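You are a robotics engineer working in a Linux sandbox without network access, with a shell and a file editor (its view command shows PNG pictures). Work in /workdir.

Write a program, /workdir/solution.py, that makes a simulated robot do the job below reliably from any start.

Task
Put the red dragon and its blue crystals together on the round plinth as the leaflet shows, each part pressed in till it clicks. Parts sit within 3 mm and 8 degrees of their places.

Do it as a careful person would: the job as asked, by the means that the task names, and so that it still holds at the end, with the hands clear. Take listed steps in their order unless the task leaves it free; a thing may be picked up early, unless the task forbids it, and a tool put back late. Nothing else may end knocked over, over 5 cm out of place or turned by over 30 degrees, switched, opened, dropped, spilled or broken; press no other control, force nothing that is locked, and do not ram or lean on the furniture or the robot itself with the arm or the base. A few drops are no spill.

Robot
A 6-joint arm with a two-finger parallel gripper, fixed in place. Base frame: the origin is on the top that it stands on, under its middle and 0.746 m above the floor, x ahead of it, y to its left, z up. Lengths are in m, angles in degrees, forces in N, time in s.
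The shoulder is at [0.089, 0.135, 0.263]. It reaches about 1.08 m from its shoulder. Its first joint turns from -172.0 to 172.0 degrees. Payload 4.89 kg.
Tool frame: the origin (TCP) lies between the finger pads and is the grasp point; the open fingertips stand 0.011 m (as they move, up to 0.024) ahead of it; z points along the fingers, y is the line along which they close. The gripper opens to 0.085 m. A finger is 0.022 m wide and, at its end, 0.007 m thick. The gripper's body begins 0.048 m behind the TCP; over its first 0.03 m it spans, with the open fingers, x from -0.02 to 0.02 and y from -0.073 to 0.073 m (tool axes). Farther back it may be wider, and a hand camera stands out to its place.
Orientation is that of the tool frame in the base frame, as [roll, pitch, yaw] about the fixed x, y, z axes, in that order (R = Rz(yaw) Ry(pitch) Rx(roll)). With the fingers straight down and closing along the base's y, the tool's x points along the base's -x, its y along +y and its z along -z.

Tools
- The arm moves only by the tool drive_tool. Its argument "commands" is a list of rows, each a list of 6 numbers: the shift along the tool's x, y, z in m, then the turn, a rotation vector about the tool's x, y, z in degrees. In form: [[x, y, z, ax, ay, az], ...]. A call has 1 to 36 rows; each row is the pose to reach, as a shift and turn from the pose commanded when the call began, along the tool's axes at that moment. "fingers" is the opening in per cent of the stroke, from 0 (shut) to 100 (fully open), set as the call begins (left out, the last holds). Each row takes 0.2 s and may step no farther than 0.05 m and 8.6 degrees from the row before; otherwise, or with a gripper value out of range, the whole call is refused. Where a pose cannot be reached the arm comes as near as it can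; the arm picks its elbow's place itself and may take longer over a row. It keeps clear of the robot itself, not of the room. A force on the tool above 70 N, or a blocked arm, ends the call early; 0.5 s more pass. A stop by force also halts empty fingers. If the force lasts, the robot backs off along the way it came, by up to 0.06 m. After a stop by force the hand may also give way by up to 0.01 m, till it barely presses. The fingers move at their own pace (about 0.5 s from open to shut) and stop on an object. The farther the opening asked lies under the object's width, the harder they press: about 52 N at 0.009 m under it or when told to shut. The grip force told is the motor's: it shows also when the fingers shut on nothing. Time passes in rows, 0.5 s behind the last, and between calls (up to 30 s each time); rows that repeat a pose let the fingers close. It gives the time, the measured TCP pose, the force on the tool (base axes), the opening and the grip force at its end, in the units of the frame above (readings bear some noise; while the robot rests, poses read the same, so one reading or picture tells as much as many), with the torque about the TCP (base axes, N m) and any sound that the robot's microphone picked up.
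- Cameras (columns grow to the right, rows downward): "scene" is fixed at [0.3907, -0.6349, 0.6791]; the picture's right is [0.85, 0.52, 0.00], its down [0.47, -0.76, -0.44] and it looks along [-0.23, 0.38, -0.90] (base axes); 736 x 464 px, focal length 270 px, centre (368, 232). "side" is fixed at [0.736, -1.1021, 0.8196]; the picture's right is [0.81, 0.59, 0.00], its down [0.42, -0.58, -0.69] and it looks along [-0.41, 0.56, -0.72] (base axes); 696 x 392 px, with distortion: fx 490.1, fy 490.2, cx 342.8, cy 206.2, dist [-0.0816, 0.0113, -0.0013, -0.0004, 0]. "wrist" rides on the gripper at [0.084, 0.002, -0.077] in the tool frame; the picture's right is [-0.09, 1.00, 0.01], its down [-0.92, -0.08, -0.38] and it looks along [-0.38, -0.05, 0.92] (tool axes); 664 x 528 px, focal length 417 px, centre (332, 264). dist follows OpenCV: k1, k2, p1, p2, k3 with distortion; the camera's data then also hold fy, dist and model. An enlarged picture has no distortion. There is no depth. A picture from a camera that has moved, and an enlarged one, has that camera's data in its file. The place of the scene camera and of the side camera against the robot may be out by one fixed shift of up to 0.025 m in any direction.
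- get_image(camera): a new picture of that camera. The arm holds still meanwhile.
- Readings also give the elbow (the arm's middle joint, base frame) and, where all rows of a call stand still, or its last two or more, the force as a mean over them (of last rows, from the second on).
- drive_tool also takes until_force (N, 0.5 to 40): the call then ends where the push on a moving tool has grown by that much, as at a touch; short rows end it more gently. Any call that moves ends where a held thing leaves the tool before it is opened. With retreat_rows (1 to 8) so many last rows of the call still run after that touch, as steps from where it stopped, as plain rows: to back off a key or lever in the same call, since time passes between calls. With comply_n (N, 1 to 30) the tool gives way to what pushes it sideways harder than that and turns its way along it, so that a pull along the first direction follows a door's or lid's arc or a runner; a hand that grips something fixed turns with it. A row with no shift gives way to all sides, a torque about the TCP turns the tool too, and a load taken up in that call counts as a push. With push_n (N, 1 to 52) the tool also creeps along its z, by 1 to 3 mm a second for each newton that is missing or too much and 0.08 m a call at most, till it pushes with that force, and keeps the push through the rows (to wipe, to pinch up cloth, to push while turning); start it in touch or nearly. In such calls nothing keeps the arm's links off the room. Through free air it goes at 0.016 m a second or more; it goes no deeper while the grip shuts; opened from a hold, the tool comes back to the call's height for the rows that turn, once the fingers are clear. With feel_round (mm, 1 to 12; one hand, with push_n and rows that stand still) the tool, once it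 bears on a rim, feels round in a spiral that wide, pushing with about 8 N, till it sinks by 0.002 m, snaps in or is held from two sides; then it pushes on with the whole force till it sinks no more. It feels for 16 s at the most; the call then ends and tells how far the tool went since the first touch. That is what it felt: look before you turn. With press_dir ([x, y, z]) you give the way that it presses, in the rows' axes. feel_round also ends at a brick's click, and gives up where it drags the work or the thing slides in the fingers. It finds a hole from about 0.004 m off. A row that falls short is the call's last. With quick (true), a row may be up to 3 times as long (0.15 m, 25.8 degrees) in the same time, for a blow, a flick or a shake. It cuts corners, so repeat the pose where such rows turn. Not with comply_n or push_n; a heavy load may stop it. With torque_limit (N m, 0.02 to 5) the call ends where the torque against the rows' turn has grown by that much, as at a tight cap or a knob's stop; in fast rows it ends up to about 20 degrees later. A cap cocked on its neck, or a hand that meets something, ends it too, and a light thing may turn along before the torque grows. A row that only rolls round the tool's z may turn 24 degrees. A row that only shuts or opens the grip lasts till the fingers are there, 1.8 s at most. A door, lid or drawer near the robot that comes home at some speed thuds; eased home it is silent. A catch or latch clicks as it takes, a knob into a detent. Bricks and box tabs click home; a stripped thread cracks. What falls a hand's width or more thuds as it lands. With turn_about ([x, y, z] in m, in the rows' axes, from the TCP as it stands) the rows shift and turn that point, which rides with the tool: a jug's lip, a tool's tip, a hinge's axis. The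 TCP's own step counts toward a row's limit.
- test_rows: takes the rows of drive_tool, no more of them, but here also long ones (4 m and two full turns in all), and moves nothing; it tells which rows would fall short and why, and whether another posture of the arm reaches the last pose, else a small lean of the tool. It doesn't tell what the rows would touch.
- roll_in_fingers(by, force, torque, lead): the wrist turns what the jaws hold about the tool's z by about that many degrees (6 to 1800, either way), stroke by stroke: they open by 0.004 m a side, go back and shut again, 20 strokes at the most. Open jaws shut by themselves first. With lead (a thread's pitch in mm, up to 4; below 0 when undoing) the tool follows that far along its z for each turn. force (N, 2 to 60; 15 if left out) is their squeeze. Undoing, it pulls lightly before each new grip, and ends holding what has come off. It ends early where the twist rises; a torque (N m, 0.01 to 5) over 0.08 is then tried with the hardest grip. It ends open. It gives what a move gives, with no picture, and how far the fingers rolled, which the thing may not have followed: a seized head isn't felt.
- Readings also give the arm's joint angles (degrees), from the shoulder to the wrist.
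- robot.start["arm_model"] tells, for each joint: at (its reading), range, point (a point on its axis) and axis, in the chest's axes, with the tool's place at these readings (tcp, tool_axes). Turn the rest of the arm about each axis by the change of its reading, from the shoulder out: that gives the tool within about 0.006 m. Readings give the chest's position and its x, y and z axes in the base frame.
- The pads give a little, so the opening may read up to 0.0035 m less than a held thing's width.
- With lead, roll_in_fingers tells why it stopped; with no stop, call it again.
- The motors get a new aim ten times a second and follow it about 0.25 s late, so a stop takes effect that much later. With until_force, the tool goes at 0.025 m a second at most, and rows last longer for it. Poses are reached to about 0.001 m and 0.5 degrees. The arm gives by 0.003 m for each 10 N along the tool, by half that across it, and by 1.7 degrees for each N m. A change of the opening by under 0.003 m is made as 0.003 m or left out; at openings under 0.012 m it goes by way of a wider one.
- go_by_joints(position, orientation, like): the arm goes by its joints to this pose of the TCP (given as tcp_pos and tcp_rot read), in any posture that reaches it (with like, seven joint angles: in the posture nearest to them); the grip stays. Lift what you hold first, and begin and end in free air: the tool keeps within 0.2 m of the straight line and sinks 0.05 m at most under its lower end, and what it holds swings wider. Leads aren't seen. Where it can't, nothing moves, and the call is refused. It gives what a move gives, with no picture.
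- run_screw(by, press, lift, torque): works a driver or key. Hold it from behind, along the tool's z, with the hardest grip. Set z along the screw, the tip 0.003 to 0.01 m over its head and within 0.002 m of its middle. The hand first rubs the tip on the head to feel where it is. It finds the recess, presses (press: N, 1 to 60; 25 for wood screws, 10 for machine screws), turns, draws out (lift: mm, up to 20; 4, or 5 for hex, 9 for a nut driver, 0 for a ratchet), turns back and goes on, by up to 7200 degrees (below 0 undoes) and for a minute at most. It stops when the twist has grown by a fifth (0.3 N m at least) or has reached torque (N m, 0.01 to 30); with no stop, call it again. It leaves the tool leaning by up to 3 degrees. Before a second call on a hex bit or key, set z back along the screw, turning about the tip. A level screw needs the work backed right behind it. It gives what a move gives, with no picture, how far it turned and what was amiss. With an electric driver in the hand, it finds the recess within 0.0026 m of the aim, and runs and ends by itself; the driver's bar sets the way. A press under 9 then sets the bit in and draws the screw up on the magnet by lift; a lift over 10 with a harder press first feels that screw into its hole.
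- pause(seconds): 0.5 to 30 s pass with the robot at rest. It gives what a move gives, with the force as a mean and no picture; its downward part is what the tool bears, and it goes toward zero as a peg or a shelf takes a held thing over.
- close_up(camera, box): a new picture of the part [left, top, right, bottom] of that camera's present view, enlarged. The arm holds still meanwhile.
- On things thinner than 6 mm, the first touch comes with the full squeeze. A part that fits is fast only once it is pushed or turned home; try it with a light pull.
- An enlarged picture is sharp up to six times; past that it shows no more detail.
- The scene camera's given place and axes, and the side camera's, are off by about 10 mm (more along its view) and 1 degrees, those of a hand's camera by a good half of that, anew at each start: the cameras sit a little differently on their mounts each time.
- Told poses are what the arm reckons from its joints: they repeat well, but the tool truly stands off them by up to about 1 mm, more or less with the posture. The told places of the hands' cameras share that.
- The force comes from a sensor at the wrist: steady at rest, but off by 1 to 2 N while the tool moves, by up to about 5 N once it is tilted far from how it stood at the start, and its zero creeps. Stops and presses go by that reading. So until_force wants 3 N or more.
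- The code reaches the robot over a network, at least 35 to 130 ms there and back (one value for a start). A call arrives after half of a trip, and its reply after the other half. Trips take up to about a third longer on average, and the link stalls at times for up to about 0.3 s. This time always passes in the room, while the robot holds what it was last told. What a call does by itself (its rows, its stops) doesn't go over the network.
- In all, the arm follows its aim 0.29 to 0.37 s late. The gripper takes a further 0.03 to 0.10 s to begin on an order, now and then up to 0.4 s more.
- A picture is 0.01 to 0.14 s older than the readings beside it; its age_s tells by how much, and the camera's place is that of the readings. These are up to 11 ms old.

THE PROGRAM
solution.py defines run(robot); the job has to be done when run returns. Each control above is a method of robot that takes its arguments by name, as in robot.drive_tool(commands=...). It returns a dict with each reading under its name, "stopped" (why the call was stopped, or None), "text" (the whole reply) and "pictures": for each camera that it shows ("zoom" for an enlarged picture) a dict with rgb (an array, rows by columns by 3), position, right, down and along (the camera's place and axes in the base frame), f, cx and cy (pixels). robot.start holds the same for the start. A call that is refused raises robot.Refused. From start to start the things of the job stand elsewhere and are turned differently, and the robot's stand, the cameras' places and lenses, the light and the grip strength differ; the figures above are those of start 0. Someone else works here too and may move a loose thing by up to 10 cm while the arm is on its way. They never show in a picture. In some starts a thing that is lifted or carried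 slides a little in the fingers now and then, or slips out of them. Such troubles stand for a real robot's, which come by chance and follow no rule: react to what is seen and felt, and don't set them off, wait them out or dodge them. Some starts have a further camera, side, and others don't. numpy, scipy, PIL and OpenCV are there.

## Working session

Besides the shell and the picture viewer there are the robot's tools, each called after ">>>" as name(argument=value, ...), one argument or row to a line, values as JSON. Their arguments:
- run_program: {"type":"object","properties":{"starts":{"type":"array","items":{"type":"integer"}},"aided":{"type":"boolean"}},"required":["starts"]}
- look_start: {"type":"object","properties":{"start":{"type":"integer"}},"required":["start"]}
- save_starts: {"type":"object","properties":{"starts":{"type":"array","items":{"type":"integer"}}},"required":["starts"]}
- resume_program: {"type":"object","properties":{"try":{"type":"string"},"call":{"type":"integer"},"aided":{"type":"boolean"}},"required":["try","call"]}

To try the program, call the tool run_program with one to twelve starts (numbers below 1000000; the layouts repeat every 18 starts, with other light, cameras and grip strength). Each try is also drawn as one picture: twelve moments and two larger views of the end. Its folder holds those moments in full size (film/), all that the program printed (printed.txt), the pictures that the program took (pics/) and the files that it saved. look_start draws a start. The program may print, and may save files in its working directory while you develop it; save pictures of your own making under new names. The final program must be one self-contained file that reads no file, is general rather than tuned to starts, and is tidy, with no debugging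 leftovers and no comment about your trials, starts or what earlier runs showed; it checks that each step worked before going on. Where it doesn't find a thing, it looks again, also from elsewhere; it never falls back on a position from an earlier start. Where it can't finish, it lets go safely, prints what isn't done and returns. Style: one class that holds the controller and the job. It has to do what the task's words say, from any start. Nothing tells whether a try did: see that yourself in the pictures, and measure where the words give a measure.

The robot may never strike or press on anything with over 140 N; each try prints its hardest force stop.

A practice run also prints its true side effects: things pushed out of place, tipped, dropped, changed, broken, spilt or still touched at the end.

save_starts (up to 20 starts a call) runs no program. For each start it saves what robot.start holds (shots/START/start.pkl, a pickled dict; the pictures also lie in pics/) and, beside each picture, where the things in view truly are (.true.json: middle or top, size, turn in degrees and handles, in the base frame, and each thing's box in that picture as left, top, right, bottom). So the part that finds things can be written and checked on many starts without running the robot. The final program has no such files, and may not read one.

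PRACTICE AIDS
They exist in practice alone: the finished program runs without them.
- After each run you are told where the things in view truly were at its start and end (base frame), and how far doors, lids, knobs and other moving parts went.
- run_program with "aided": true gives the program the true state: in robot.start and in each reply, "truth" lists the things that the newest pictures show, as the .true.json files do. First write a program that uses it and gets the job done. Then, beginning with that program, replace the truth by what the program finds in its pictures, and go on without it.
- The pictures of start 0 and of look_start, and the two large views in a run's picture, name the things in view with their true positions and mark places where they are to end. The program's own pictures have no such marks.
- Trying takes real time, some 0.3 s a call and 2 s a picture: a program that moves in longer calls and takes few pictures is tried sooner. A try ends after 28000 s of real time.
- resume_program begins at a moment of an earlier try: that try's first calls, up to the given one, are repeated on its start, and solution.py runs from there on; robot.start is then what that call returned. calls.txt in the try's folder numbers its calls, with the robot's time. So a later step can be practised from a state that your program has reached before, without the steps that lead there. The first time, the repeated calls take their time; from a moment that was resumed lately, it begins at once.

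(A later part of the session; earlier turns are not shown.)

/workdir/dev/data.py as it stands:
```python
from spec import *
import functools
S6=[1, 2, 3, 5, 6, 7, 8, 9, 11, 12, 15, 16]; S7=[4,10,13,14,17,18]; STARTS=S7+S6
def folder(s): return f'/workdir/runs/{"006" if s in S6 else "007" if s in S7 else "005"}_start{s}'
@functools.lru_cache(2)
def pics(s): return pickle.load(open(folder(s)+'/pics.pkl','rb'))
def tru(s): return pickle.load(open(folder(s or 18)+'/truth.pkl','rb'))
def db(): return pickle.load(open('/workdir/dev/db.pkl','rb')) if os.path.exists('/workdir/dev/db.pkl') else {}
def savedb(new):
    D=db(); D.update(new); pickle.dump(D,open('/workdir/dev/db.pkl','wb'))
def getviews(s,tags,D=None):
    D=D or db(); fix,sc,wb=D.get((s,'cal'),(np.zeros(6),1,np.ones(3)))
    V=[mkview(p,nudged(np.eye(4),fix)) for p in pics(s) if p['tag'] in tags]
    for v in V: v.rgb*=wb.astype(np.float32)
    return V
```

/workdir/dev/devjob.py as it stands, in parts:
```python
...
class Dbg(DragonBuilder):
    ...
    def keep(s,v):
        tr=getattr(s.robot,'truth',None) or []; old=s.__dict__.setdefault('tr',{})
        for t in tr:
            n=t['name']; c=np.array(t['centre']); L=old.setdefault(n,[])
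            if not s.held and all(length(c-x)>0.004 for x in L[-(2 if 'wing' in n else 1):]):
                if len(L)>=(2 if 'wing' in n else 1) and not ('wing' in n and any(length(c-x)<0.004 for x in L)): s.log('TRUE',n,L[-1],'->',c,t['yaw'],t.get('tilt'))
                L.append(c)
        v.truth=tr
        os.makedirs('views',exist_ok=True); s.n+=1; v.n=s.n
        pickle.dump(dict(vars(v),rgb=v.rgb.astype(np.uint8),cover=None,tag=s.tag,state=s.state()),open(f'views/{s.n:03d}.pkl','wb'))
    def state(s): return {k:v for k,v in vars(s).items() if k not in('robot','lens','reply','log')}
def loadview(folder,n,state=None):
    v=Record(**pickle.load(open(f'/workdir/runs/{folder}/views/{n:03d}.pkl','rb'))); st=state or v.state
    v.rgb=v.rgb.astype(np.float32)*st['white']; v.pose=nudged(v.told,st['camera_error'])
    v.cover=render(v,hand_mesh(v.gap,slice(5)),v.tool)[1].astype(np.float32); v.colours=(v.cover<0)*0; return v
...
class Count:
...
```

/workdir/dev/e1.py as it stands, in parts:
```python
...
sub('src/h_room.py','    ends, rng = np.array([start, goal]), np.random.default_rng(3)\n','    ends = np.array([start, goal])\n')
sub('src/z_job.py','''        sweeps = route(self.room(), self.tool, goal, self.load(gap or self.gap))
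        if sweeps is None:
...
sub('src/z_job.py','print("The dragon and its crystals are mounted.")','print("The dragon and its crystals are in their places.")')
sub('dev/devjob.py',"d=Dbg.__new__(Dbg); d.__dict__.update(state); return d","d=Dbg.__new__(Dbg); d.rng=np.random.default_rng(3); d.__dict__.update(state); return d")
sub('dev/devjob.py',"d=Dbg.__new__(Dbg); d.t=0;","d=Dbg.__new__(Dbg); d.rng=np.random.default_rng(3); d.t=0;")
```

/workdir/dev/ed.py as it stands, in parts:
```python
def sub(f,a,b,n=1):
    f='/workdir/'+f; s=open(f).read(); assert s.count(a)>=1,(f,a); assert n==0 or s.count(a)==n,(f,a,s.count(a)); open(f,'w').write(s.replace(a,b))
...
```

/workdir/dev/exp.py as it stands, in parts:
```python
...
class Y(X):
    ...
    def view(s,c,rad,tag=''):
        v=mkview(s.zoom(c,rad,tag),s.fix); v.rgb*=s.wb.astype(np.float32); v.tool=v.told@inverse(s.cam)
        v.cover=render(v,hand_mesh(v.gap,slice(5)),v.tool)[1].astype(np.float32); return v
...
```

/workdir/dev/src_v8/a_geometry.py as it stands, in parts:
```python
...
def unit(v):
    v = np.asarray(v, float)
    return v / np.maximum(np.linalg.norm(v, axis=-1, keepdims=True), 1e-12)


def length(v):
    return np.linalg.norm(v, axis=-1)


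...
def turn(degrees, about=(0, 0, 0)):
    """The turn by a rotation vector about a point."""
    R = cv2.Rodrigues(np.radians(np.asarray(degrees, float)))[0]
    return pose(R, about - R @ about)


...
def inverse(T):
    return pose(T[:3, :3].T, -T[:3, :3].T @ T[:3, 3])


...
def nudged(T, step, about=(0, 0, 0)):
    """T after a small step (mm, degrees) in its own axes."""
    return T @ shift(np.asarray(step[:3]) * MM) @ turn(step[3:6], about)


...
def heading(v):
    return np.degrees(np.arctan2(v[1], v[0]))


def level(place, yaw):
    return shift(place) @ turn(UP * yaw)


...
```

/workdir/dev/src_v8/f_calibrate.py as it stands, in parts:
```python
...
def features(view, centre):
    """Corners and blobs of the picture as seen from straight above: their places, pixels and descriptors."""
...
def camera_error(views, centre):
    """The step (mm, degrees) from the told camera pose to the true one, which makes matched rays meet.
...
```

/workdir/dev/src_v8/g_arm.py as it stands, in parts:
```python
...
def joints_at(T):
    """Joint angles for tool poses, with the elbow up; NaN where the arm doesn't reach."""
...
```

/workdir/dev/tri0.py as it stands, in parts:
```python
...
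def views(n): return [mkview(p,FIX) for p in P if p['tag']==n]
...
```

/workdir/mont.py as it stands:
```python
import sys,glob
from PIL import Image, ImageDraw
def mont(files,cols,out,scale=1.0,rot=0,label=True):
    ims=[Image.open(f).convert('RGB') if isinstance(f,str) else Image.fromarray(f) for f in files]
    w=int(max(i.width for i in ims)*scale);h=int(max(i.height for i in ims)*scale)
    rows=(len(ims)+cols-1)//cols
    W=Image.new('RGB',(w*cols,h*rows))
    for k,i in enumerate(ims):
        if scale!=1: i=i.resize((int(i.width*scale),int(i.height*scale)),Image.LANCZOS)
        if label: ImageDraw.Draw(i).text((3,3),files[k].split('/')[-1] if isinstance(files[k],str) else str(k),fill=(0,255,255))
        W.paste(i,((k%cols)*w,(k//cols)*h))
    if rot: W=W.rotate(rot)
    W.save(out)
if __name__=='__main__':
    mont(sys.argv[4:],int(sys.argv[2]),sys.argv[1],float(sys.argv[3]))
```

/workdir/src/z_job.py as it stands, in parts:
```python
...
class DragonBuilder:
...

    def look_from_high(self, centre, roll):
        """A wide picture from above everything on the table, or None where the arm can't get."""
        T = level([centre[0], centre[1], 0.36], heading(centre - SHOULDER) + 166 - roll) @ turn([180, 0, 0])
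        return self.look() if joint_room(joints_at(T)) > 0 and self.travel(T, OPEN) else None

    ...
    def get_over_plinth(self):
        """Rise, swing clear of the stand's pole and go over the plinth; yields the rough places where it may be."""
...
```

```bash
cd /workdir && cat src/j_survey.py; sed -n 45,113p src/e_search.py
```

```text
# ---------------------------------------------------------------- finding things in wide pictures

def view_of(picture):
    U, _, V = np.linalg.svd(np.stack([picture["right"], picture["down"], picture["along"]], 1))
    told, rgb = pose(U @ V, picture["position"]), picture["rgb"].astype(np.float32)
    return Record(rgb=rgb, told=told, pose=told, f=picture["f"], centre=np.array([picture["cx"], picture["cy"]]) - 0.5,
                  cover=np.zeros(rgb.shape[:2], np.float32), colours=np.zeros(rgb.shape[:2], int), doubt=0.3)


def spot_plinth(view, centre, half):
    """The place that looks most like a colourless disc of the plinth's size on the warm-coloured top."""
    step = 4 * MM
    grid = level_grid(centre, half, step)
    pixels = project(view, grid)
    seen = within(view, pixels) & (sample(view.cover, pixels) == 0)
    warmth = np.where(seen, -cv2.blur(blueness(sample(view.rgb, pixels)), (3, 3)), np.nan)
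    around = np.radians(np.arange(0, 360, 20))
    inner, rim, outer = (np.array([np.roll(warmth, np.round(k * radius / step).astype(int), (0, 1))
                                   for k in np.c_[np.cos(around), np.sin(around)]]) for radius in (0.05, 0.072, 0.102))
    contrast = np.nan_to_num(outer - np.maximum(rim, (inner + rim) / 2)).clip(-0.2, 0.4)
    score = cv2.blur(np.sort(contrast, 0)[2:12].mean(0), (5, 5))
    return Record(place=grid[np.unravel_index(score.argmax(), score.shape)], score=score.max())


def fit_standing(views, mesh, T, size, reaches, doubt):
    """Refine place, heading and size (doubt in mm, degrees and per cent) of a thing that stands level."""
    cameras = [inverse(view.pose) for view in views]

    def placed(x, k):
        sized = np.diag([size * (1 + x[4] / 100)] * 3 + [1])
        return shift(np.r_[x[5 + 2 * k:][:2], 0] * MM) @ cameras[k] @ T @ level(x[:3] * MM, x[3]) @ sized

    x, share, _ = fit_edges(views, mesh, placed, np.r_[doubt, np.repeat([view.doubt for view in views], 2)], reaches)
    return Record(pose=T @ level(x[:3] * MM, x[3]), size=size * (1 + x[4] / 100), share=share)


def best_of(fits):
    return max(fits, key=lambda fit: fit.share)


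def fit_plinth(views, mesh, foot, sizes, size_doubt):
    """The plinth's pose and size, from a rough place."""
    doubt = (10, 10, 0.1, 15, size_doubt)
    fit = best_of(fit_standing(views[:2], mesh, level(foot, yaw), size, (12, 8, 5, 3), doubt)
                  for yaw in range(0, 360, 24) for size in sizes)
    fit = best_of(fit_standing(views[:2], mesh, fit.pose @ turn(UP * yaw), fit.size, (5, 3, 2, 1), doubt)
                  for yaw in range(0, 360, 90))
    return best_of(fit_standing(views, mesh, shift(UP * rise * MM) @ fit.pose, fit.size, (2, 1.5, 1, 0.6, 0.6),
                                (5, 5, 1, 5, size_doubt)) for rise in (0, -2, 2))


def fit_leaflet(views, mesh, plinth):
    """The pose and size of the big pale card that leans back behind the plinth."""
    maps = []
    for view in views:
        rgb = cv2.blur(view.rgb, (3, 3))
        pale = soft((0.2 - np.hypot(redness(rgb), blueness(rgb) + 0.08)) / 0.05) * soft((rgb[..., 1] - 85) / 20)
        ink = cv2.morphologyEx(rgb[..., 1], cv2.MORPH_BLACKHAT, np.ones((21, 21))) > 0.5 * rgb[..., 1]
        paper = cv2.morphologyEx(pale, cv2.MORPH_CLOSE, np.ones((21, 21)))
        maps.append(np.pad((pale + paper - 1 + 2 * paper * ink) * (view.cover == 0), 1))
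    across, up = (grid.ravel() for grid in np.meshgrid(np.linspace(-1.25, 1.25, 26), np.linspace(-0.25, 0.95, 13)))
    half, deep, high = mesh.points.max(0)
    points = np.c_[across * half, (2 * up - 1) * deep, np.maximum(up, 0) * high]
    weights = np.where((abs(across) < 1) & (up > 0), 1, -0.5 * (up < 0.4))

    def score(x):
        turns = Rotation.from_rotvec(x[:, 2:] * UP).as_matrix()
        places = points @ turns.transpose(0, 2, 1) + (x * [1, 1, 0] + plinth)[:, None]
        return sum(sample(votes.astype(np.float32), project(view, places) + 1) @ weights
                   for view, votes in zip(views, maps))

    rng = np.random.default_rng(4)
    yaw, aside, behind = rng.uniform((-np.pi, -0.35, 0.15), (np.pi, 0.35, 0.6), (4000, 3)).T
    x = np.c_[aside * np.cos(yaw) - behind * np.sin(yaw), aside * np.sin(yaw) + behind * np.cos(yaw), yaw]
    for stride in (1, 0.7, 0.5, 0.3, 0.2, 0.1, 0):
        x = x[np.argsort(-score(x))[:20]]
        x = np.r_[x, np.repeat(x, 20, 0) + rng.normal(size=(400, 3)) * [0.04, 0.04, 0.15] * stride]
    return best_of(fit_standing(views, mesh, level(x[0] * [1, 1, 0] + plinth, np.degrees(x[0, 2])), size,
                                (25, 15, 10, 6, 4, 3), (20, 20, 2, 5, 5)) for size in (0.95, 1.05))


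def blobs(views, centre, half, blue=False):
    """Lumps of space that are red (or blue) in all the views that show them, the largest first."""
    step = 6 * MM
    space = level_grid(centre, half, step) + UP * np.arange(0.5 * step, 0.15, step)[:, None, None, None]
    shape, space = space.shape[:3], space.reshape(-1, space.shape[2], 3).astype(np.float32)
    hits, seen = np.zeros((2,) + space.shape[:2], np.float32)
    for view in views:
        rgb = cv2.blur(view.rgb, (3, 3))
        tint = blueness(rgb) if blue else redness(rgb)
        usual = cv2.morphologyEx(cv2.blur(tint, (5, 5)), cv2.MORPH_OPEN, np.ones((int(view.f / 4),) * 2))
        known = cv2.dilate(np.isin(view.colours, PAINTS).astype(np.float32), np.ones((3, 3)))
        mask = (tint > np.maximum(usual + 0.35, 0.3 if blue else 0.6)) & (known == 0)
        local = moved(inverse(view.pose).astype(np.float32), space)
        pixels = to_pixels(view, local)
        shown = within(view, pixels) & (sample(known, pixels) == 0) & (sample(view.cover, pixels) * local[..., 2] < 1)
        hits += shown * sample(cv2.dilate(mask.astype(np.float32), np.ones((5, 5))), pixels)
        seen += shown
    labels, count = ndimage.label(((hits > 1.7) & (hits > 0.78 * seen)).reshape(shape), np.ones((3, 3, 3)))
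    at = labels.ravel() > 0
    space, labels = space.reshape(-1, 3)[at], labels.ravel()[at]
    lumps = [space[labels == k + 1].astype(float) for k in range(count)]
    return [Record(centre=lump.mean(0), top=lump[:, 2].max(), size=len(lump),
                   radius=np.percentile(length(lump - lump.mean(0)), 95))
            for lump in sorted(lumps, key=len, reverse=True) if len(lump) >= 12]
    heart = points[np.isin(colours, (RED, BLUE, SKIN))].mean(0)
    return Record(mesh=mesh, middle=middle, radius=radius, heart=heart, points=(points - heart).astype(np.float32),
                  colours=colours, areas=np.array(areas))


def vote_map(view, centre, radius):
    """A view's evidence around a place, at about 0.7 mm a pixel, sharp and blurred."""
    seen = moved(inverse(view.pose), centre)
    votes = evidence(view)
    votes *= (view.cover * seen[2] < 1) & ((votes < 0) | ~np.isin(view.colours, PAINTS + (WOOD,)))
    gain = min(1.0, max(seen[2], 0.05) / view.f / (0.7 * MM))
    sharp = np.pad([cv2.resize(v, None, fx=gain, fy=gain, interpolation=cv2.INTER_AREA) for v in votes],
                   ((0, 0), (1, 1), (1, 1)))
    blur = 0.08 * radius * view.f * gain / max(seen[2], 0.05)
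    blurred = np.pad([cv2.GaussianBlur(v[1:-1, 1:-1], (0, 0), blur) for v in sharp], ((0, 0), (1, 1), (1, 1)))
    return Record(pose=view.pose, f=view.f * gain, centre=(view.centre + 0.5) * gain + 0.5, depth=seen[2],
                  votes=(blurred, sharp))


def vote(maps, shape, axes, hearts, sharp=True):
    """For many poses, the area that agrees with the pictures less the area that doesn't, in mm^2."""
    total = 0
    for view in maps:
        turned = (view.pose[:3, :3].T @ axes).astype(np.float32)
        seen = moved(inverse(view.pose), hearts).astype(np.float32)
        sight = (np.einsum("nij,ni->nj", turned, seen) @ SIGHTS.T).argmax(1)
        pixels = to_pixels(view, shape.points[sight] @ turned.transpose(0, 2, 1) + seen[:, None])
        votes = view.votes[sharp]
        u, v = (np.clip(pixels[..., k] + 0.5, 0, votes.shape[2 - k] - 1).astype(int) for k in (0, 1))
        total = total + votes[shape.colours[sight], v, u].mean(1) * shape.areas[sight] * (view.depth / seen[:, 2]) ** 2
    return total / len(maps) / MM ** 2


def guesses(maps, shape, centre, scatter, turns=None, freedom=(1, 1, 1), count=10):
    """The best distinct poses of a shape around a place, found by random climbs from many turns."""
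    rng = np.random.default_rng(1)
    turns = Rotation.random(1200, rng) if turns is None else turns
    hearts = centre + rng.normal(size=(len(turns), 3)) * scatter
    for keep, rounds, stride, sharp in ((1200, 7, 1.0, False), (300, 25, 0.6, False), (80, 50, 0.25, True)):
        score = vote(maps, shape, turns.as_matrix(), hearts, sharp)
        best = np.argsort(-score)[:keep]
        turns, hearts, score = turns[best], hearts[best], score[best]
        for _ in range(rounds):
            step = rng.normal(size=(2, len(score), 3)) * rng.random((2, len(score), 1)) * stride
            tried = Rotation.from_rotvec(step[0] * freedom * 0.3) * turns, hearts + step[1] * 0.15 * shape.radius
            new = vote(maps, shape, tried[0].as_matrix(), tried[1], sharp)
            new[length(tried[1] - centre) > 3 * scatter + 0.4 * shape.radius] = -np.inf
            better = (new > score)[:, None]
            turns = Rotation.from_quat(np.where(better, tried[0].as_quat(), turns.as_quat()))
            hearts, score = np.where(better, tried[1], hearts), np.maximum(new, score)
    found = []
    for k in np.argsort(-score):
        T = pose(turns[k].as_matrix(), hearts[k]) @ shift(-shape.heart)
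        if len(found) < count and all(apart(T, other.pose)[1] > 20 for other in found):
            found.append(Record(pose=T, score=score[k]))
    return found


def search(views, shape, centre, scatter, **limits):
    """The pose of a shape near a place, with no guess of how it is turned."""
    maps = [vote_map(view, centre, shape.radius) for view in views]
    best = None
    for guess in guesses(maps, shape, centre, scatter, **limits):
        fit = refine(views, shape, guess.pose, np.geomspace(0.1 * shape.radius / MM, 0.5, 8))
        if best is None or fit.share > best.share:
            best = fit
        if best.share > 0.8:
            break
    return best
```

```bash
cd /workdir && python3 mont.py v/a.png 5 0.45 $(ls runs/048_start208/pics/*_wrist.png | sed -n 2,6p) $(ls runs/048_start210/pics/*_wrist.png | sed -n 2,6p) $(ls runs/048_start210/pics/*_zoom.png | sed -n 1,8p); cat src/f_calibrate.py
```

```text
# ---------------------------------------------------------------- the hand camera's true seat

def level_grid(centre, half, step):
    """A square of points on the level of centre; its columns run along x, its rows along y."""
    along = np.arange(-half, half, step)
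    return np.stack(np.meshgrid(along, along, [0.0]), -1)[:, :, 0] + centre


def within(view, pixels, border=0):
    return ((pixels >= border) & (pixels < np.array(view.rgb.shape[1::-1]) - 1 - border)).all(-1)


def features(view, centre):
    """Corners and blobs of the picture as seen from straight above: their places, pixels and descriptors."""
    half, step = 0.13, 0.4 * MM
    pixels = project(view, level_grid(centre, half, step))
    grey = sample(view.rgb, pixels).mean(2).astype(np.uint8)
    usable = within(view, pixels, 8) & (sample(view.cover, pixels) == 0)
    found, descriptors = cv2.SIFT_create(1500, contrastThreshold=0.008, enable_precise_upscale=True).detectAndCompute(
        grey, usable.astype(np.uint8))
    places = np.array([[k.pt[0] * step - half, k.pt[1] * step - half, 0] for k in found]).reshape(-1, 3) + centre
    return Record(places=places, pixels=project(view, places), descriptors=descriptors)


def camera_error(views, centre):
    """The step (mm, degrees) from the told camera pose to the true one, which makes matched rays meet.

    Also returns the points where they meet."""
    found = [features(view, centre) for view in views]
    pairs, lines = [], []
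    for i, a in enumerate(found):
        for j, b in enumerate(found[:i]):
            if min(len(a.places), len(b.places)) < 2:
                continue
            for best, second in cv2.BFMatcher().knnMatch(a.descriptors, b.descriptors, k=2):
                m, n = best.queryIdx, best.trainIdx
                if best.distance < 0.75 * second.distance and length(a.places[m] - b.places[n]) < 0.045:
                    pairs.append((i, j))
                    lines.append([np.r_[(seen - views[k].centre) / views[k].f, 1]
                                  for k, seen in ((i, a.pixels[m]), (j, b.pixels[n]))])
    if len(pairs) < 40:
        return np.zeros(6), np.zeros((0, 3))
    pairs, lines = np.array(pairs), np.array(lines)

    def meet(x):
        cameras = np.array([nudged(view.told, x[:6] + np.r_[x[6 + 3 * k:][:3], 0, 0, 0])
                            for k, view in enumerate(views)])[pairs]
        ray = np.einsum("nkij,nkj->nki", cameras[..., :3, :3], lines)
        base, across = cameras[:, 1, :3, 3] - cameras[:, 0, :3, 3], np.cross(ray[:, 0], ray[:, 1])
        depth = (np.cross(base, ray[:, 1]) * across).sum(1) / (across ** 2).sum(1)
        return (base * unit(across)).sum(1) / MM, cameras[:, 0, :3, 3] + ray[:, 0] * depth[:, None]

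    doubt = np.r_[4, 4, 6, 0.6, 0.6, 0.6, np.full(3 * len(views), 0.15)]
    x = np.zeros(len(doubt))
    for softness in (8, 4, 2, 1, 0.5, 0.3, 0.3, 0.3):
        miss = meet(x)[0]
        slopes = np.array([meet(x + d)[0] - miss for d in np.eye(len(x)) * 1e-3]).T / 1e-3
        weight = 1 / (1 + (miss / softness) ** 2) ** 2 / 0.3 ** 2
        x -= np.linalg.solve(slopes.T @ (slopes * weight[:, None]) + np.diag(doubt ** -2),
                             slopes.T @ (weight * miss) + x / doubt ** 2)
    miss, points = meet(x)
    camera_error.x = x  #DEV
    return x[:6], points[abs(miss) < 0.4]
```

View /workdir/v/a.png

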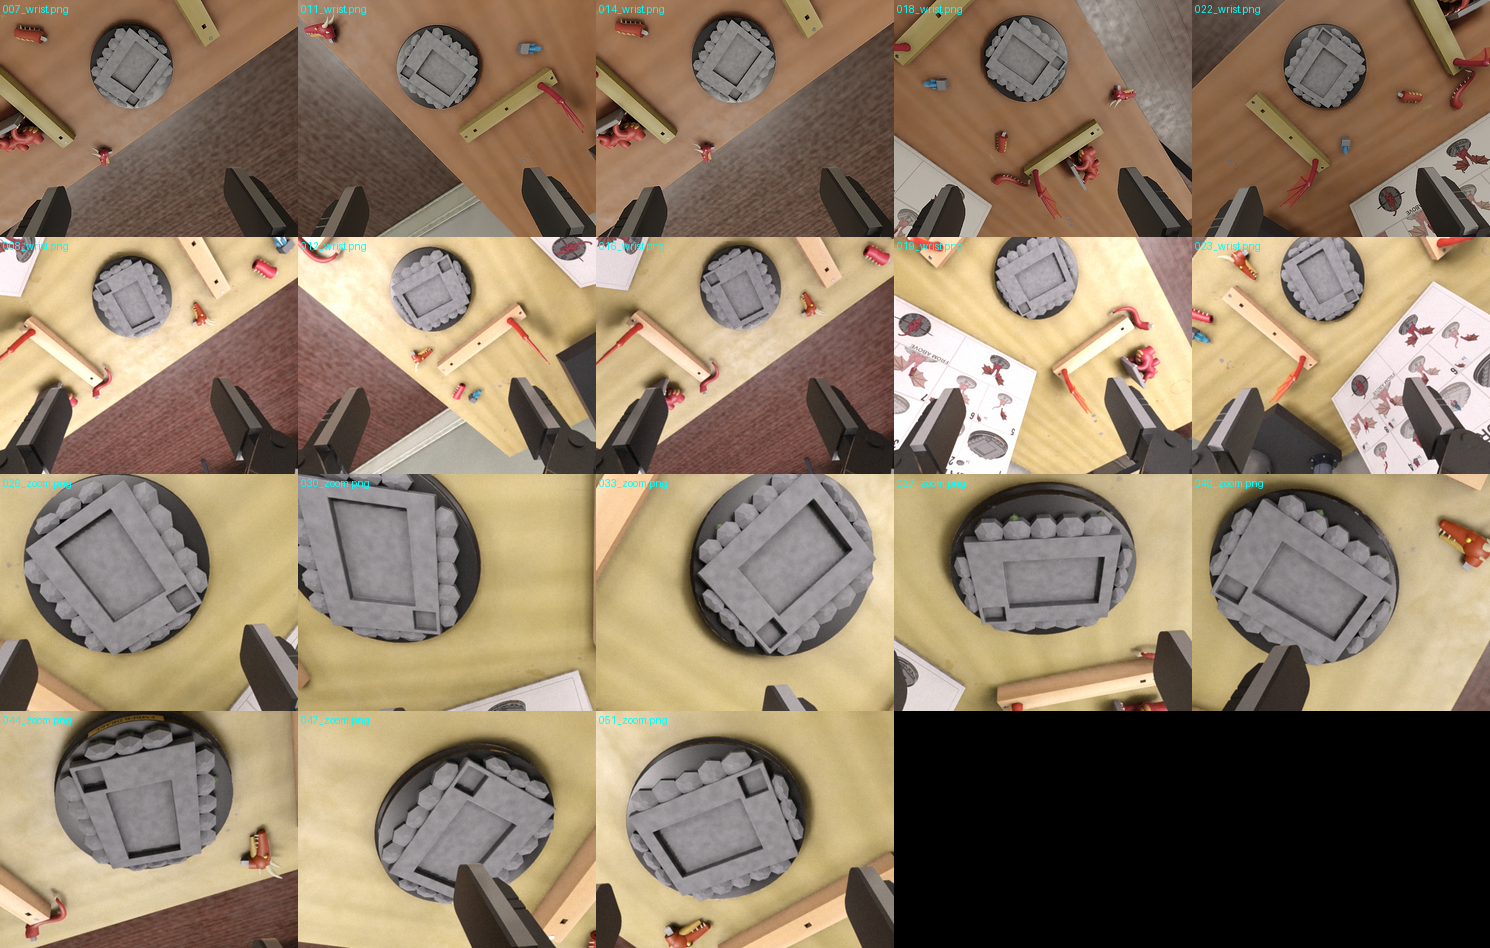

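```bash
cd /workdir/dev && cat ../runs/048_start210/pics/012_wrist.json; echo; cat ../runs/048_start210/pics/026_zoom.json; echo; cat > t40.py <<'EOF'
from devjob import *
import core
F=sys.argv[1]
for a in map(int,sys.argv[2:]):
    V=[loadview(F,n) for n in range(a,a+8)]
    t=[t for v in V for t in v.truth if 'plinth' in t['name']][0]; print(t['centre'],t['size'])
    c=np.r_[t['centre'][:2],0.015]
    e,P=camera_error(V,c); x=camera_error.x
    print(a,e.round(2),len(P),'top',np.median(P[length(P-c)<.06,2]).round(4)); print(x[6:].reshape(-1,3).round(2).T)
    print(np.histogram(P[length(P-c)<.06,2]*1000,np.arange(10,32,1.))[0])
EOF
python3 t40.py 048_start210 6 15 29;  python3 t40.py 048_start208 6; grep -h "\] plinth [0-9]" ../runs/03*/log.txt | cut -c1-120
```

```text
{"position": [0.2366, -0.5684, 0.4339], "right": [-0.7855, 0.6171, 0.0479], "down": [0.5548, 0.6676, 0.4965], "along": [0.2744, 0.4165, -0.8667], "f": 423.2, "cx": 332.0, "cy": 264.0, "age_s": 0.1}
{"position": [0.3529, -0.5516, 0.2684], "right": [-0.6928, -0.72, 0.0419], "down": [-0.6674, 0.662, 0.341], "along": [-0.2733, 0.2084, -0.9391], "f": 619.0, "cx": 334.9, "cy": 263.3, "age_s": 0.087}
[0.297, -0.49, 0.012] [0.177, 0.177, 0.029]
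6 [ 8.74  3.83  7.48 -0.25  0.68 -0.27] 478 top 0.0185
[[-0.06 -0.09 -0.04 -0.1   0.19 -0.17  0.    0.28]
 [-0.12 -0.17  0.    0.31 -0.01 -0.09  0.07  0.03]
 [-0.07 -0.02  0.04 -0.04  0.15 -0.05  0.06 -0.05]]
[ 5  6  2 18  6 20 25  4 10 19 12  5  3  8  8  9 13  8  7  5  2]
[0.297, -0.49, 0.012] [0.177, 0.177, 0.029]
15 [ 9.94  5.06  6.57 -0.21  0.58 -0.35] 518 top 0.0189
[[ 0.12  0.05 -0.14  0.25 -0.22  0.01 -0.04 -0.01]
 [ 0.2  -0.03 -0.12 -0.02  0.24  0.03 -0.16 -0.14]
 [-0.06 -0.01 -0.04  0.13  0.03 -0.01  0.01 -0.04]]
[ 7 17  2 10 14  4  4 17 45 14 17 12  5 11 22 19  5  4  7  0  0]
[0.297, -0.49, 0.012] [0.177, 0.177, 0.029]
29 [10.3   5.38  4.88 -0.35  0.64 -0.35] 566 top 0.0206
[[ 0.07  0.03 -0.06  0.05  0.03 -0.07 -0.05  0.03]
 [ 0.07  0.11 -0.12 -0.03  0.11  0.05  0.05 -0.23]
 [ 0.02  0.02 -0.08  0.03  0.06 -0.02 -0.02  0.  ]]
[ 0  0  0  6 23 24 18 12 19 16 11 21 27 26 15 19  9  3  0  0  0]
[0.292, -0.556, 0.007] [0.171, 0.171, 0.028]
6 [ 5.94 -2.54  2.09  0.36  0.15  0.13] 1529 top 0.0202
[[-0.05  0.14 -0.15  0.01 -0.16  0.14 -0.04  0.12]
 [ 0.04 -0.2  -0.1   0.19  0.17 -0.1   0.04 -0.03]
 [ 0.01  0.09 -0.1  -0.1  -0.01  0.    0.06  0.06]]
[  0   1  17 395  67  17   8  14  18  36 483 112   6   5   1   0   1   1   0   0   0]
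[53s p12] plinth 7 0.84 [ 0.149 -0.537 -0.006] 1.0 0.02 [ 0.16 0.724 -15.59 -0.49 -0.105 -0.183]
[52s p13] plinth 8 0.83 [ 0.29 -0.557 -0.006] 0.96 0.02 [ 3.119 -2.628 -0.565 0.177 0.166 -0.134]
[47s p13] plinth 8 0.85 [ 0.044 0.569 -0.009] 0.93 0.02 [ 6.234 0.607 -14.112 0.017 -0.129 0.179]
[50s p13] plinth 8 0.84 [ 0.3 -0.49 -0.002] 1.0 0.03 [ 2.232 0.813 2.076 -0.28 -0.519 -0.746]
[48s p13] plinth 8 0.83 [ 0.237 -0.605 -0.003] 1.02 0.02 [ 4.911 7.009 -1.955 0.031 0.198 -0.406]
[51s p13] plinth 8 0.81 [ 0.204 -0.533 -0.006] 1.02 0.02 [-1.951 -0.527 4.16 -0.512 0.506 -0.144]
[50s p13] plinth 8 0.81 [ 0.53 -0.373 0. ] 0.9 0.03 [-2.128 -0.247 -1.397 0.328 0.15 0.358]
[48s p13] plinth 8 0.85 [ 0.044 0.569 -0.009] 0.93 0.02 [ 6.575 0.73 -13.826 0.061 -0.173 0.184]
[50s p13] plinth 8 0.84 [ 0.3 -0.49 -0.002] 0.99 0.03 [ 2.124 0.81 2.147 -0.288 -0.49 -0.734]
[48s p13] plinth 8 0.82 [ 0.237 -0.605 -0.003] 1.02 0.02 [ 4.822 6.932 -2.147 -0.01 0.204 -0.398]
[51s p13] plinth 8 0.88 [ 0.196 -0.56 -0.004] 0.9 0.02 [ 0.061 4.734 -3.237 -0.318 -0.525 0.194]
[47s p13] plinth 8 0.88 [ 0.552 0.163 -0.002] 1.03 0.03 [-3.377 1.638 2.707 -0.135 -0.459 0.182]
[50s p13] plinth 8 0.82 [ 0.53 -0.373 0. ] 0.9 0.02 [-2.169 -0.236 -1.263 0.342 0.169 0.403]
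[52s p13] plinth 8 0.82 [ 0.29 -0.557 -0.006] 0.96 0.02 [ 2.922 -2.77 -0.472 0.155 0.207 -0.136]
[50s p13] plinth 8 0.82 [ 0.53 -0.373 0.001] 0.9 0.03 [-1.964 -0.224 -1.413 0.309 0.143 0.395]
[52s p13] plinth 8 0.83 [ 0.29 -0.557 -0.006] 0.96 0.02 [ 3.168 -2.461 -0.965 0.16 0.166 -0.164]
[48s p13] plinth 8 0.86 [ 0.044 0.569 -0.009] 0.93 0.02 [ 6.536 1.17 -14.247 0.092 -0.166 0.196]
[50s p13] plinth 8 0.85 [ 0.3 -0.49 -0.002] 0.99 0.03 [ 2.233 0.861 2.062 -0.301 -0.528 -0.72 ]
[51s p13] plinth 8 0.87 [ 0.196 -0.56 -0.004] 0.9 0.02 [ 0.09 4.159 -2.807 -0.396 -0.562 0.21 ]
[47s p13] plinth 8 0.89 [ 0.552 0.163 -0.001] 1.03 0.03 [-3.211 1.685 2.515 -0.146 -0.477 0.129]
[48s p13] plinth 8 0.82 [ 0.237 -0.605 -0.003] 1.02 0.02 [ 4.61 6.951 -2.54 0.031 0.275 -0.405]
[54s p13] plinth 8 0.83 [ 0.207 -0.551 -0.004] 0.94 0.02 [ 0.665 4.395 15.464 0.437 0.023 0.044]
[44s p12] plinth 7 0.84 [ 0.22 -0.514 -0.007] 0.99 0.02 [-3.86 2.198 -2.223 -0.158 -0.293 0.059]
[46s p12] plinth 7 0.83 [ 0.148 -0.527 -0.01 ] 0.97 0.02 [-0.199 3.069 -4.263 0.202 0.355 0.63 ]
[50s p13] plinth 8 0.84 [ 0.233 -0.648 -0.005] 0.95 0.02 [ 3.384 3.081 -3.544 0.242 -0.337 0.14 ]
[48s p12] plinth 7 0.81 [ 0.204 -0.533 -0.006] 1.02 0.02 [-2.036 -0.421 3.828 -0.53 0.527 -0.149]
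[48s p12] plinth 7 0.85 [ 0.151 -0.536 -0.006] 1.0 0.02 [ 4.358 1.317 8.051 -0.431 0.183 0.002]
[47s p13] plinth 8 0.82 [ 0.529 -0.372 0.001] 0.9 0.03 [ 4.775 -4.256 10.206 0.194 0.01 -0.605]
[43s p11] plinth 6 0.88 [ 0.483 -0.227 -0.001] 0.93 0.02 [ 0.655 -3.18 -3.375 0.104 -0.745 0.286]
[49s p13] plinth 8 0.9 [ 0.553 0.218 -0.007] 0.91 0.02 [ 5.65 -0.176 -4.279 0.417 -0.06 -0.541]
[40s p10] plinth 5 0.84 [ 0.051 -0.566 -0.004] 0.92 0.02 [-2.505 -0.68 -1.329 0.047 -0.113 -0.074]
[40s p10] plinth 5 0.86 [ 0.05 -0.568 -0.008] 1.02 0.02 [ 3.463 0.781 10.61 -0.114 0.124 0.409]
[49s p13] plinth 8 0.84 [ 0.292 -0.555 -0.006] 0.96 0.02 [ 1.471 -2.436 8.62 -0.237 -0.907 -0.194]
[50s p13] plinth 8 0.85 [ 0.043 0.568 -0.008] 0.92 0.02 [ 3.241 -1.96 -5.184 0.246 0.569 0.341]
[177s p39] plinth 8 0.86 [ 0.043 0.568 -0.008] 0.92 0.02 [ 3.367 -1.774 -4.946 0.327 0.554 0.327]
[304s p65] plinth 8 0.84 [ 0.043 0.568 -0.008] 0.92 0.02 [ 3.286 -2.111 -4.977 0.245 0.546 0.329]
[47s p13] plinth 8 0.83 [ 0.299 -0.49 -0.002] 1.0 0.02 [ 6.235 -0.91 -10.116 -0.031 -0.364 0.367]
[48s p13] plinth 8 0.85 [ 0.238 -0.605 -0.003] 1.02 0.02 [ 3.157 -3.235 -3.546 -0.037 -0.122 0.066]
[45s p12] plinth 7 0.85 [ 0.207 -0.55 -0.003] 0.94 0.02 [7.218 0.649 3.702 0.426 0.064 0.113]
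[46s p12] plinth 7 0.87 [ 0.22 -0.514 -0.008] 0.99 0.02 [ 4.412 0.041 -1.152 0.027 0.217 -0.016]
```

```bash
cd /workdir/dev && cat > t41.py <<'EOF'
from devjob import *
F=sys.argv[1]
def matches(views,centre):
    found = [features(view, centre) for view in views]
    pairs, lines = [], []
    for i, a in enumerate(found):
        for j, b in enumerate(found[:i]):
            for best, second in cv2.BFMatcher().knnMatch(a.descriptors, b.descriptors, k=2):
                m, n = best.queryIdx, best.trainIdx
                if best.distance < 0.75 * second.distance and length(a.places[m] - b.places[n]) < 0.045:
                    pairs.append((i, j))
                    lines.append([np.r_[(seen - views[k].centre) / views[k].f, 1] for k, seen in ((i, a.pixels[m]), (j, b.pixels[n]))])
    return np.array(pairs),np.array(lines)
def solve(views,pairs,lines,doubt,x0=None,soft=(8,4,2,1,.5,.3,.3,.3)):
    def meet(x):
        cameras = np.array([nudged(view.told, x[:6] + x[9 + 6 * k:][:6]) for k, view in enumerate(views)])[pairs]
        L=lines.copy(); r2=(L[...,:2]**2).sum(-1,keepdims=True); L[...,:2]*=1+x[6]/100+x[7]/100*r2; L[...,1]*=1+x[8]/100
        ray = np.einsum("nkij,nkj->nki", cameras[..., :3, :3], L)
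        base, across = cameras[:, 1, :3, 3] - cameras[:, 0, :3, 3], np.cross(ray[:, 0], ray[:, 1])
        depth = (np.cross(base, ray[:, 1]) * across).sum(1) / (across ** 2).sum(1)
        return (base * unit(across)).sum(1) / MM, cameras[:, 0, :3, 3] + ray[:, 0] * depth[:, None]
    x=np.zeros(len(doubt))
    if x0 is not None: x[:len(x0)]=x0
    for softness in soft:
        miss = meet(x)[0]
        slopes = np.array([meet(x + d)[0] - miss for d in np.eye(len(x)) * 1e-3]).T / 1e-3
        weight = 1 / (1 + (miss / softness) ** 2) ** 2 / 0.3 ** 2
        x -= np.linalg.solve(slopes.T @ (slopes * weight[:, None]) + np.diag(doubt ** -2), slopes.T @ (weight * miss) + x / doubt ** 2)
    return (x,*meet(x))
if __name__=='__main__':
  for a in map(int,sys.argv[2:]):
    V=[loadview(F,n) for n in range(a,a+8)]
    t=[t for v in V for t in v.truth if 'plinth' in t['name']][0]; c=np.r_[t['centre'][:2],0.015]
    pairs,lines=matches(V,c); print('matches',len(pairs)); e=1e-4
    long=(8,8,4,4,2,2,2,1,1,1,.5,.5,.5,.3,.3,.3)
    for name,lens,per in (('base',[e,e,e],[.15]*3+[e]*3),('f',[3,e,e],[.15]*3+[e]*3),('f,k,a',[3,10,1],[.15]*3+[e]*3),('loose',[e,e,e],[1.]*3+[e]*3),('loose6',[e,e,e],[1.]*3+[.2]*3)):
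        x,miss,P=solve(V,pairs,lines,np.r_[5,5,8,.6,.6,.6,lens,per*8],soft=long); ok=abs(miss)<.4; P=P[ok]
        print(name,x[:9].round(2),ok.sum(),np.median(abs(miss)).round(2),np.histogram(P[length(P-c)<.06,2]*1000,np.arange(14,30,1.))[0])
        if 'loose' in name: print(x[9:].reshape(-1,6).T[:6 if '6' in name else 3].round(2))
EOF
python3 t41.py 048_start210 15 29
```

```text
matches 1656
base [10.57  7.22  3.77 -0.23  0.74 -0.51 -0.   -0.    0.  ] 868 0.37 [  0   2  13  91  53  10   4   9  13  20  89 127  12   5   1]
f [10.57  7.19  3.48 -0.24  0.74 -0.51 -0.1  -0.    0.  ] 869 0.37 [  0   2  13  90  54  11   5   9  14  20  84 131  12   5   1]
f,k,a [10.67  7.68  3.6  -0.12  0.71 -0.51 -0.09 -0.23  0.09] 866 0.37 [  0   3  17 111  28   9   5   9  15  25 110 102   9   3   1]
loose [10.53  6.83  4.72 -0.26  0.73 -0.52 -0.   -0.    0.  ] 878 0.36 [  2   2  24 116  22   9   7   9  15  33 140  68   9   2   0]
[[-0.18  0.35  0.05 -0.1  -0.07  0.43 -0.19  0.14]
 [ 0.43 -0.02 -0.11  0.2  -0.06  0.1  -0.28  0.02]
 [-0.06  0.16 -0.32 -0.2   0.46 -0.34  0.37  0.01]]
loose6 [10.55  6.05  5.97 -0.3   0.69 -0.4   0.   -0.   -0.  ] 880 0.36 [  3  22 114  24   9   5   9  14  38 151  60   6   2   0   0]
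[[ 0.34  0.12 -0.08 -0.4   0.17  0.38 -0.06 -0.05]
 [ 0.11  0.1   0.15  0.38 -0.23 -0.23 -0.37  0.33]
 [ 0.06  0.29 -0.44 -0.14  0.43 -0.43  0.3   0.03]
 [-0.07  0.04  0.1  -0.07 -0.02 -0.06  0.01  0.04]
 [-0.1   0.08 -0.03  0.05 -0.01  0.04 -0.02  0.06]
 [-0.14 -0.02  0.07 -0.05  0.05  0.11 -0.11  0.04]]
matches 1607
base [10.52  7.6   3.46 -0.16  0.76 -0.51 -0.    0.    0.  ] 871 0.34 [  0   2   3  72 115  18   1   8  11  21  46 126  27   3   0]
f [10.54  7.43  2.15 -0.2   0.75 -0.51 -0.45 -0.   -0.  ] 870 0.34 [  0   2   2  63 125  18   4   7  12  20  46 124  28   4   0]
f,k,a [10.59  7.61  2.02 -0.16  0.74 -0.51 -0.51 -0.11  0.05] 864 0.34 [  0   2   3  78 109  18   2   6  12  21  52 120  23   3   0]
loose [10.48  7.04  4.44 -0.22  0.75 -0.54 -0.   -0.    0.  ] 876 0.34 [  0   2  10 114  75  11   2  10  10  24 102  80  16   1   1]
[[-0.06  0.37  0.01 -0.19  0.25  0.27 -0.35  0.13]
 [ 0.14  0.29 -0.13  0.01 -0.16  0.28 -0.05 -0.1 ]
 [ 0.08  0.04 -0.34  0.04  0.69 -0.47  0.03 -0.  ]]
loose6 [10.44  6.82  4.47 -0.26  0.74 -0.53 -0.   -0.    0.  ] 873 0.34 [  0   1   5  93 100  14   2  10   9  27  83 101  18   2   0]
[[-0.01  0.02  0.19 -0.38  0.66  0.15 -0.36  0.14]
 [-0.12  0.33 -0.29 -0.05  0.02  0.11 -0.09  0.37]
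 [ 0.12  0.23 -0.38 -0.12  0.79 -0.45 -0.05 -0.08]
 [-0.04  0.03 -0.03 -0.05  0.   -0.04  0.02  0.08]
 [ 0.02  0.1  -0.07  0.01 -0.09  0.03  0.04  0.04]
 [ 0.01  0.02  0.06  0.05 -0.04  0.05 -0.14 -0.07]]
```

```bash
cd /workdir/dev && cat > t42.py <<'EOF'
from t41 import *
e=1e-4; r=np.random.default_rng(0)
for a in map(int,sys.argv[2:]):
    V=[loadview(F,n) for n in range(a,a+8)]
    t=[t for v in V for t in v.truth if 'plinth' in t['name']][0]; c=np.r_[t['centre'][:2],0.015]
    D=np.r_[6,6,8,.7,.7,.7,[e]*3,([.15]*3+[e]*3)*8]
    S1=np.geomspace(20,.15,30).clip(.3); 
    x0=solve(V,*matches(V,c),D,soft=S1)[0][:6]; print(x0.round(2)); true=[nudged(v.told,x0) for v in V]
    for k in range(10):
        E=np.r_[unit(r.normal(size=3)*[1,1,.5])*(10+k*1.5),r.normal(size=3)*.8]
        for v,T in zip(V,true): v.told=v.pose=T@inverse(nudged(np.eye(4),E))
        M=matches(V,c+np.r_[r.normal(size=2)*.01,0]); out=[]
        for S in ((8,4,2,1,.5,.3,.3,.3),S1,np.geomspace(40,.15,50).clip(.3)):
            t0=time.time(); x,miss,P=solve(V,*M,D,soft=S); out.append(f'{length((x[:3]-E[:3])):5.1f} {(abs(miss)<.4).sum():5d} {time.time()-t0:.1f}s')
        print(E.round(1),len(M[0]),' | '.join(out))
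EOF
python3 t42.py 048_start210 6 > /tmp/a.txt & python3 t42.py 048_start208 6 > /tmp/b.txt; wait; cat /tmp/a.txt /tmp/b.txt
```

```text
[10.35  7.66  3.5  -0.16  0.79 -0.57]
[ 3.4 -3.6  8.7  0.1 -0.4  0.3] 1527   0.4   807 0.2s |   0.4   805 0.9s |   0.5   806 1.5s
[-5.5 -9.8 -2.4  0.  -1.9 -0.2] 1338   0.7   610 0.2s |   0.2   710 0.8s |   0.2   709 1.5s
[-10.7  -6.2   4.    0.8  -0.1   1.1] 1400   0.2   770 0.2s |   0.3   790 0.9s |   0.3   787 1.5s
[13.3  1.4 -5.5 -0.7 -0.4  0.2] 1498   0.5   678 0.2s |   0.3   807 0.9s |   0.3   807 1.5s
[-4.4 15.1  3.   0.3 -0.5 -0.1] 1435   0.2   821 0.2s |   0.3   817 0.9s |   0.3   817 1.5s
[-10.6  12.7   5.7   0.6   0.2  -0.3] 1524   0.3   832 0.2s |   0.4   829 0.9s |   0.4   828 1.5s
[15.3 11.2  1.5 -1.  -0.   0.5] 1407   5.8   486 0.2s |   0.2   809 0.8s |   0.2   809 1.5s
[  8.7  14.1 -12.   -0.5  -0.3  -0.9] 1492   0.2   798 0.2s |   0.2   795 0.9s |   0.2   794 1.5s
[ 8.1 -6.4 19.5  1.1  0.5 -1.8] 1426   2.7   449 0.2s |   0.3   783 0.9s |   0.3   784 1.5s
[15.8 -9.7 14.4 -1.1 -0.5  0.7] 1432   0.2   559 0.2s |   0.1   788 0.9s |   0.1   789 1.5s
[ 5.95 -2.54  2.09  0.36  0.15  0.13]
[ 3.4 -3.6  8.7  0.1 -0.4  0.3] 1991   0.1  1514 0.3s |   0.1  1513 1.2s |   0.1  1513 1.8s
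[-5.5 -9.8 -2.4  0.  -1.9 -0.2] 1857   0.2  1414 0.3s |   0.2  1411 1.0s |   0.2  1411 1.7s
[-10.7  -6.2   4.    0.8  -0.1   1.1] 1972   0.2  1481 0.3s |   0.2  1482 1.1s |   0.2  1482 1.9s
[13.3  1.4 -5.5 -0.7 -0.4  0.2] 2011   0.2  1584 0.3s |   0.2  1584 1.1s |   0.2  1584 1.9s
[-4.4 15.1  3.   0.3 -0.5 -0.1] 1892   0.2  1461 0.3s |   0.2  1461 1.0s |   0.2  1461 1.8s
[-10.6  12.7   5.7   0.6   0.2  -0.3] 2105   0.2  1616 0.3s |   0.2  1615 1.2s |   0.2  1615 2.0s
[15.3 11.2  1.5 -1.  -0.   0.5] 1749   0.1  1341 0.3s |   0.1  1342 1.1s |   0.1  1342 1.7s
[  8.7  14.1 -12.   -0.5  -0.3  -0.9] 1882   0.4  1424 0.3s |   0.4  1425 1.1s |   0.4  1425 1.8s
[ 8.1 -6.4 19.5  1.1  0.5 -1.8] 2034   0.2  1525 0.3s |   0.2  1524 1.1s |   0.2  1524 1.8s
[15.8 -9.7 14.4 -1.1 -0.5  0.7] 2036   0.2  1572 0.3s |   0.1  1573 1.1s |   0.1  1573 2.0s
```

```bash
cd /workdir/dev && python3 - <<'EOF'
from ed import *
sub('src/f_calibrate.py','for softness in (8, 4, 2, 1, 0.5, 0.3, 0.3, 0.3):','for softness in np.geomspace(30, 0.15, 40).clip(0.3):')
sub('src/f_calibrate.py','doubt = np.r_[4, 4, 6, 0.6, 0.6, 0.6,','doubt = np.r_[6, 6, 8, 0.7, 0.7, 0.7,')
sub('dev/devjob.py','cover=None,tag','cover=None,colours=None,tag')
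sub('src/z_job.py','''    def look_from_high(self, centre, roll):
        """A wide picture from above everything on the table, or None where the arm can't get."""
        T = level([centre[0], centre[1], 0.36], heading(centre - SHOULDER) + 166 - roll) @ turn([180, 0, 0])
''','''    def look_from_high(self, centre, roll, lean=0):
        """A wide picture from above everything on the table, or None where the arm can't get."""
        T = level([*centre[:2], 0.36], heading(centre - SHOULDER) + 166 - roll) @ turn([0, lean, 0]) @ turn([180, 0, 0])
''')
EOF
cat > x_wide.py <<'EOF'
import sys; sys.path.insert(0,'/workdir/dev')
from devjob import *
def run(robot):
    sys.stdout,out=open('log.txt','w'),sys.stdout
    s=Dbg(Count(robot)); got=[]
    for centre in s.get_over_plinth():
        way=np.sign(joints_at(s.tool)[5])
        for k,roll in enumerate((135,45,-45,-135)):
            for lean in (0,22)[::(-1)**k]:
                v=s.look_from_high(centre,way*roll,lean)
                if v: got.append((lean,v.n))
        break
    pickle.dump((centre,got),open('got.pkl','wb')); sys.stdout=out; print(len(got))
EOF
cp x_wide.py ../solution.py; cd ..; rm -r runs/047_*/pics
```

```text
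(no output)
```

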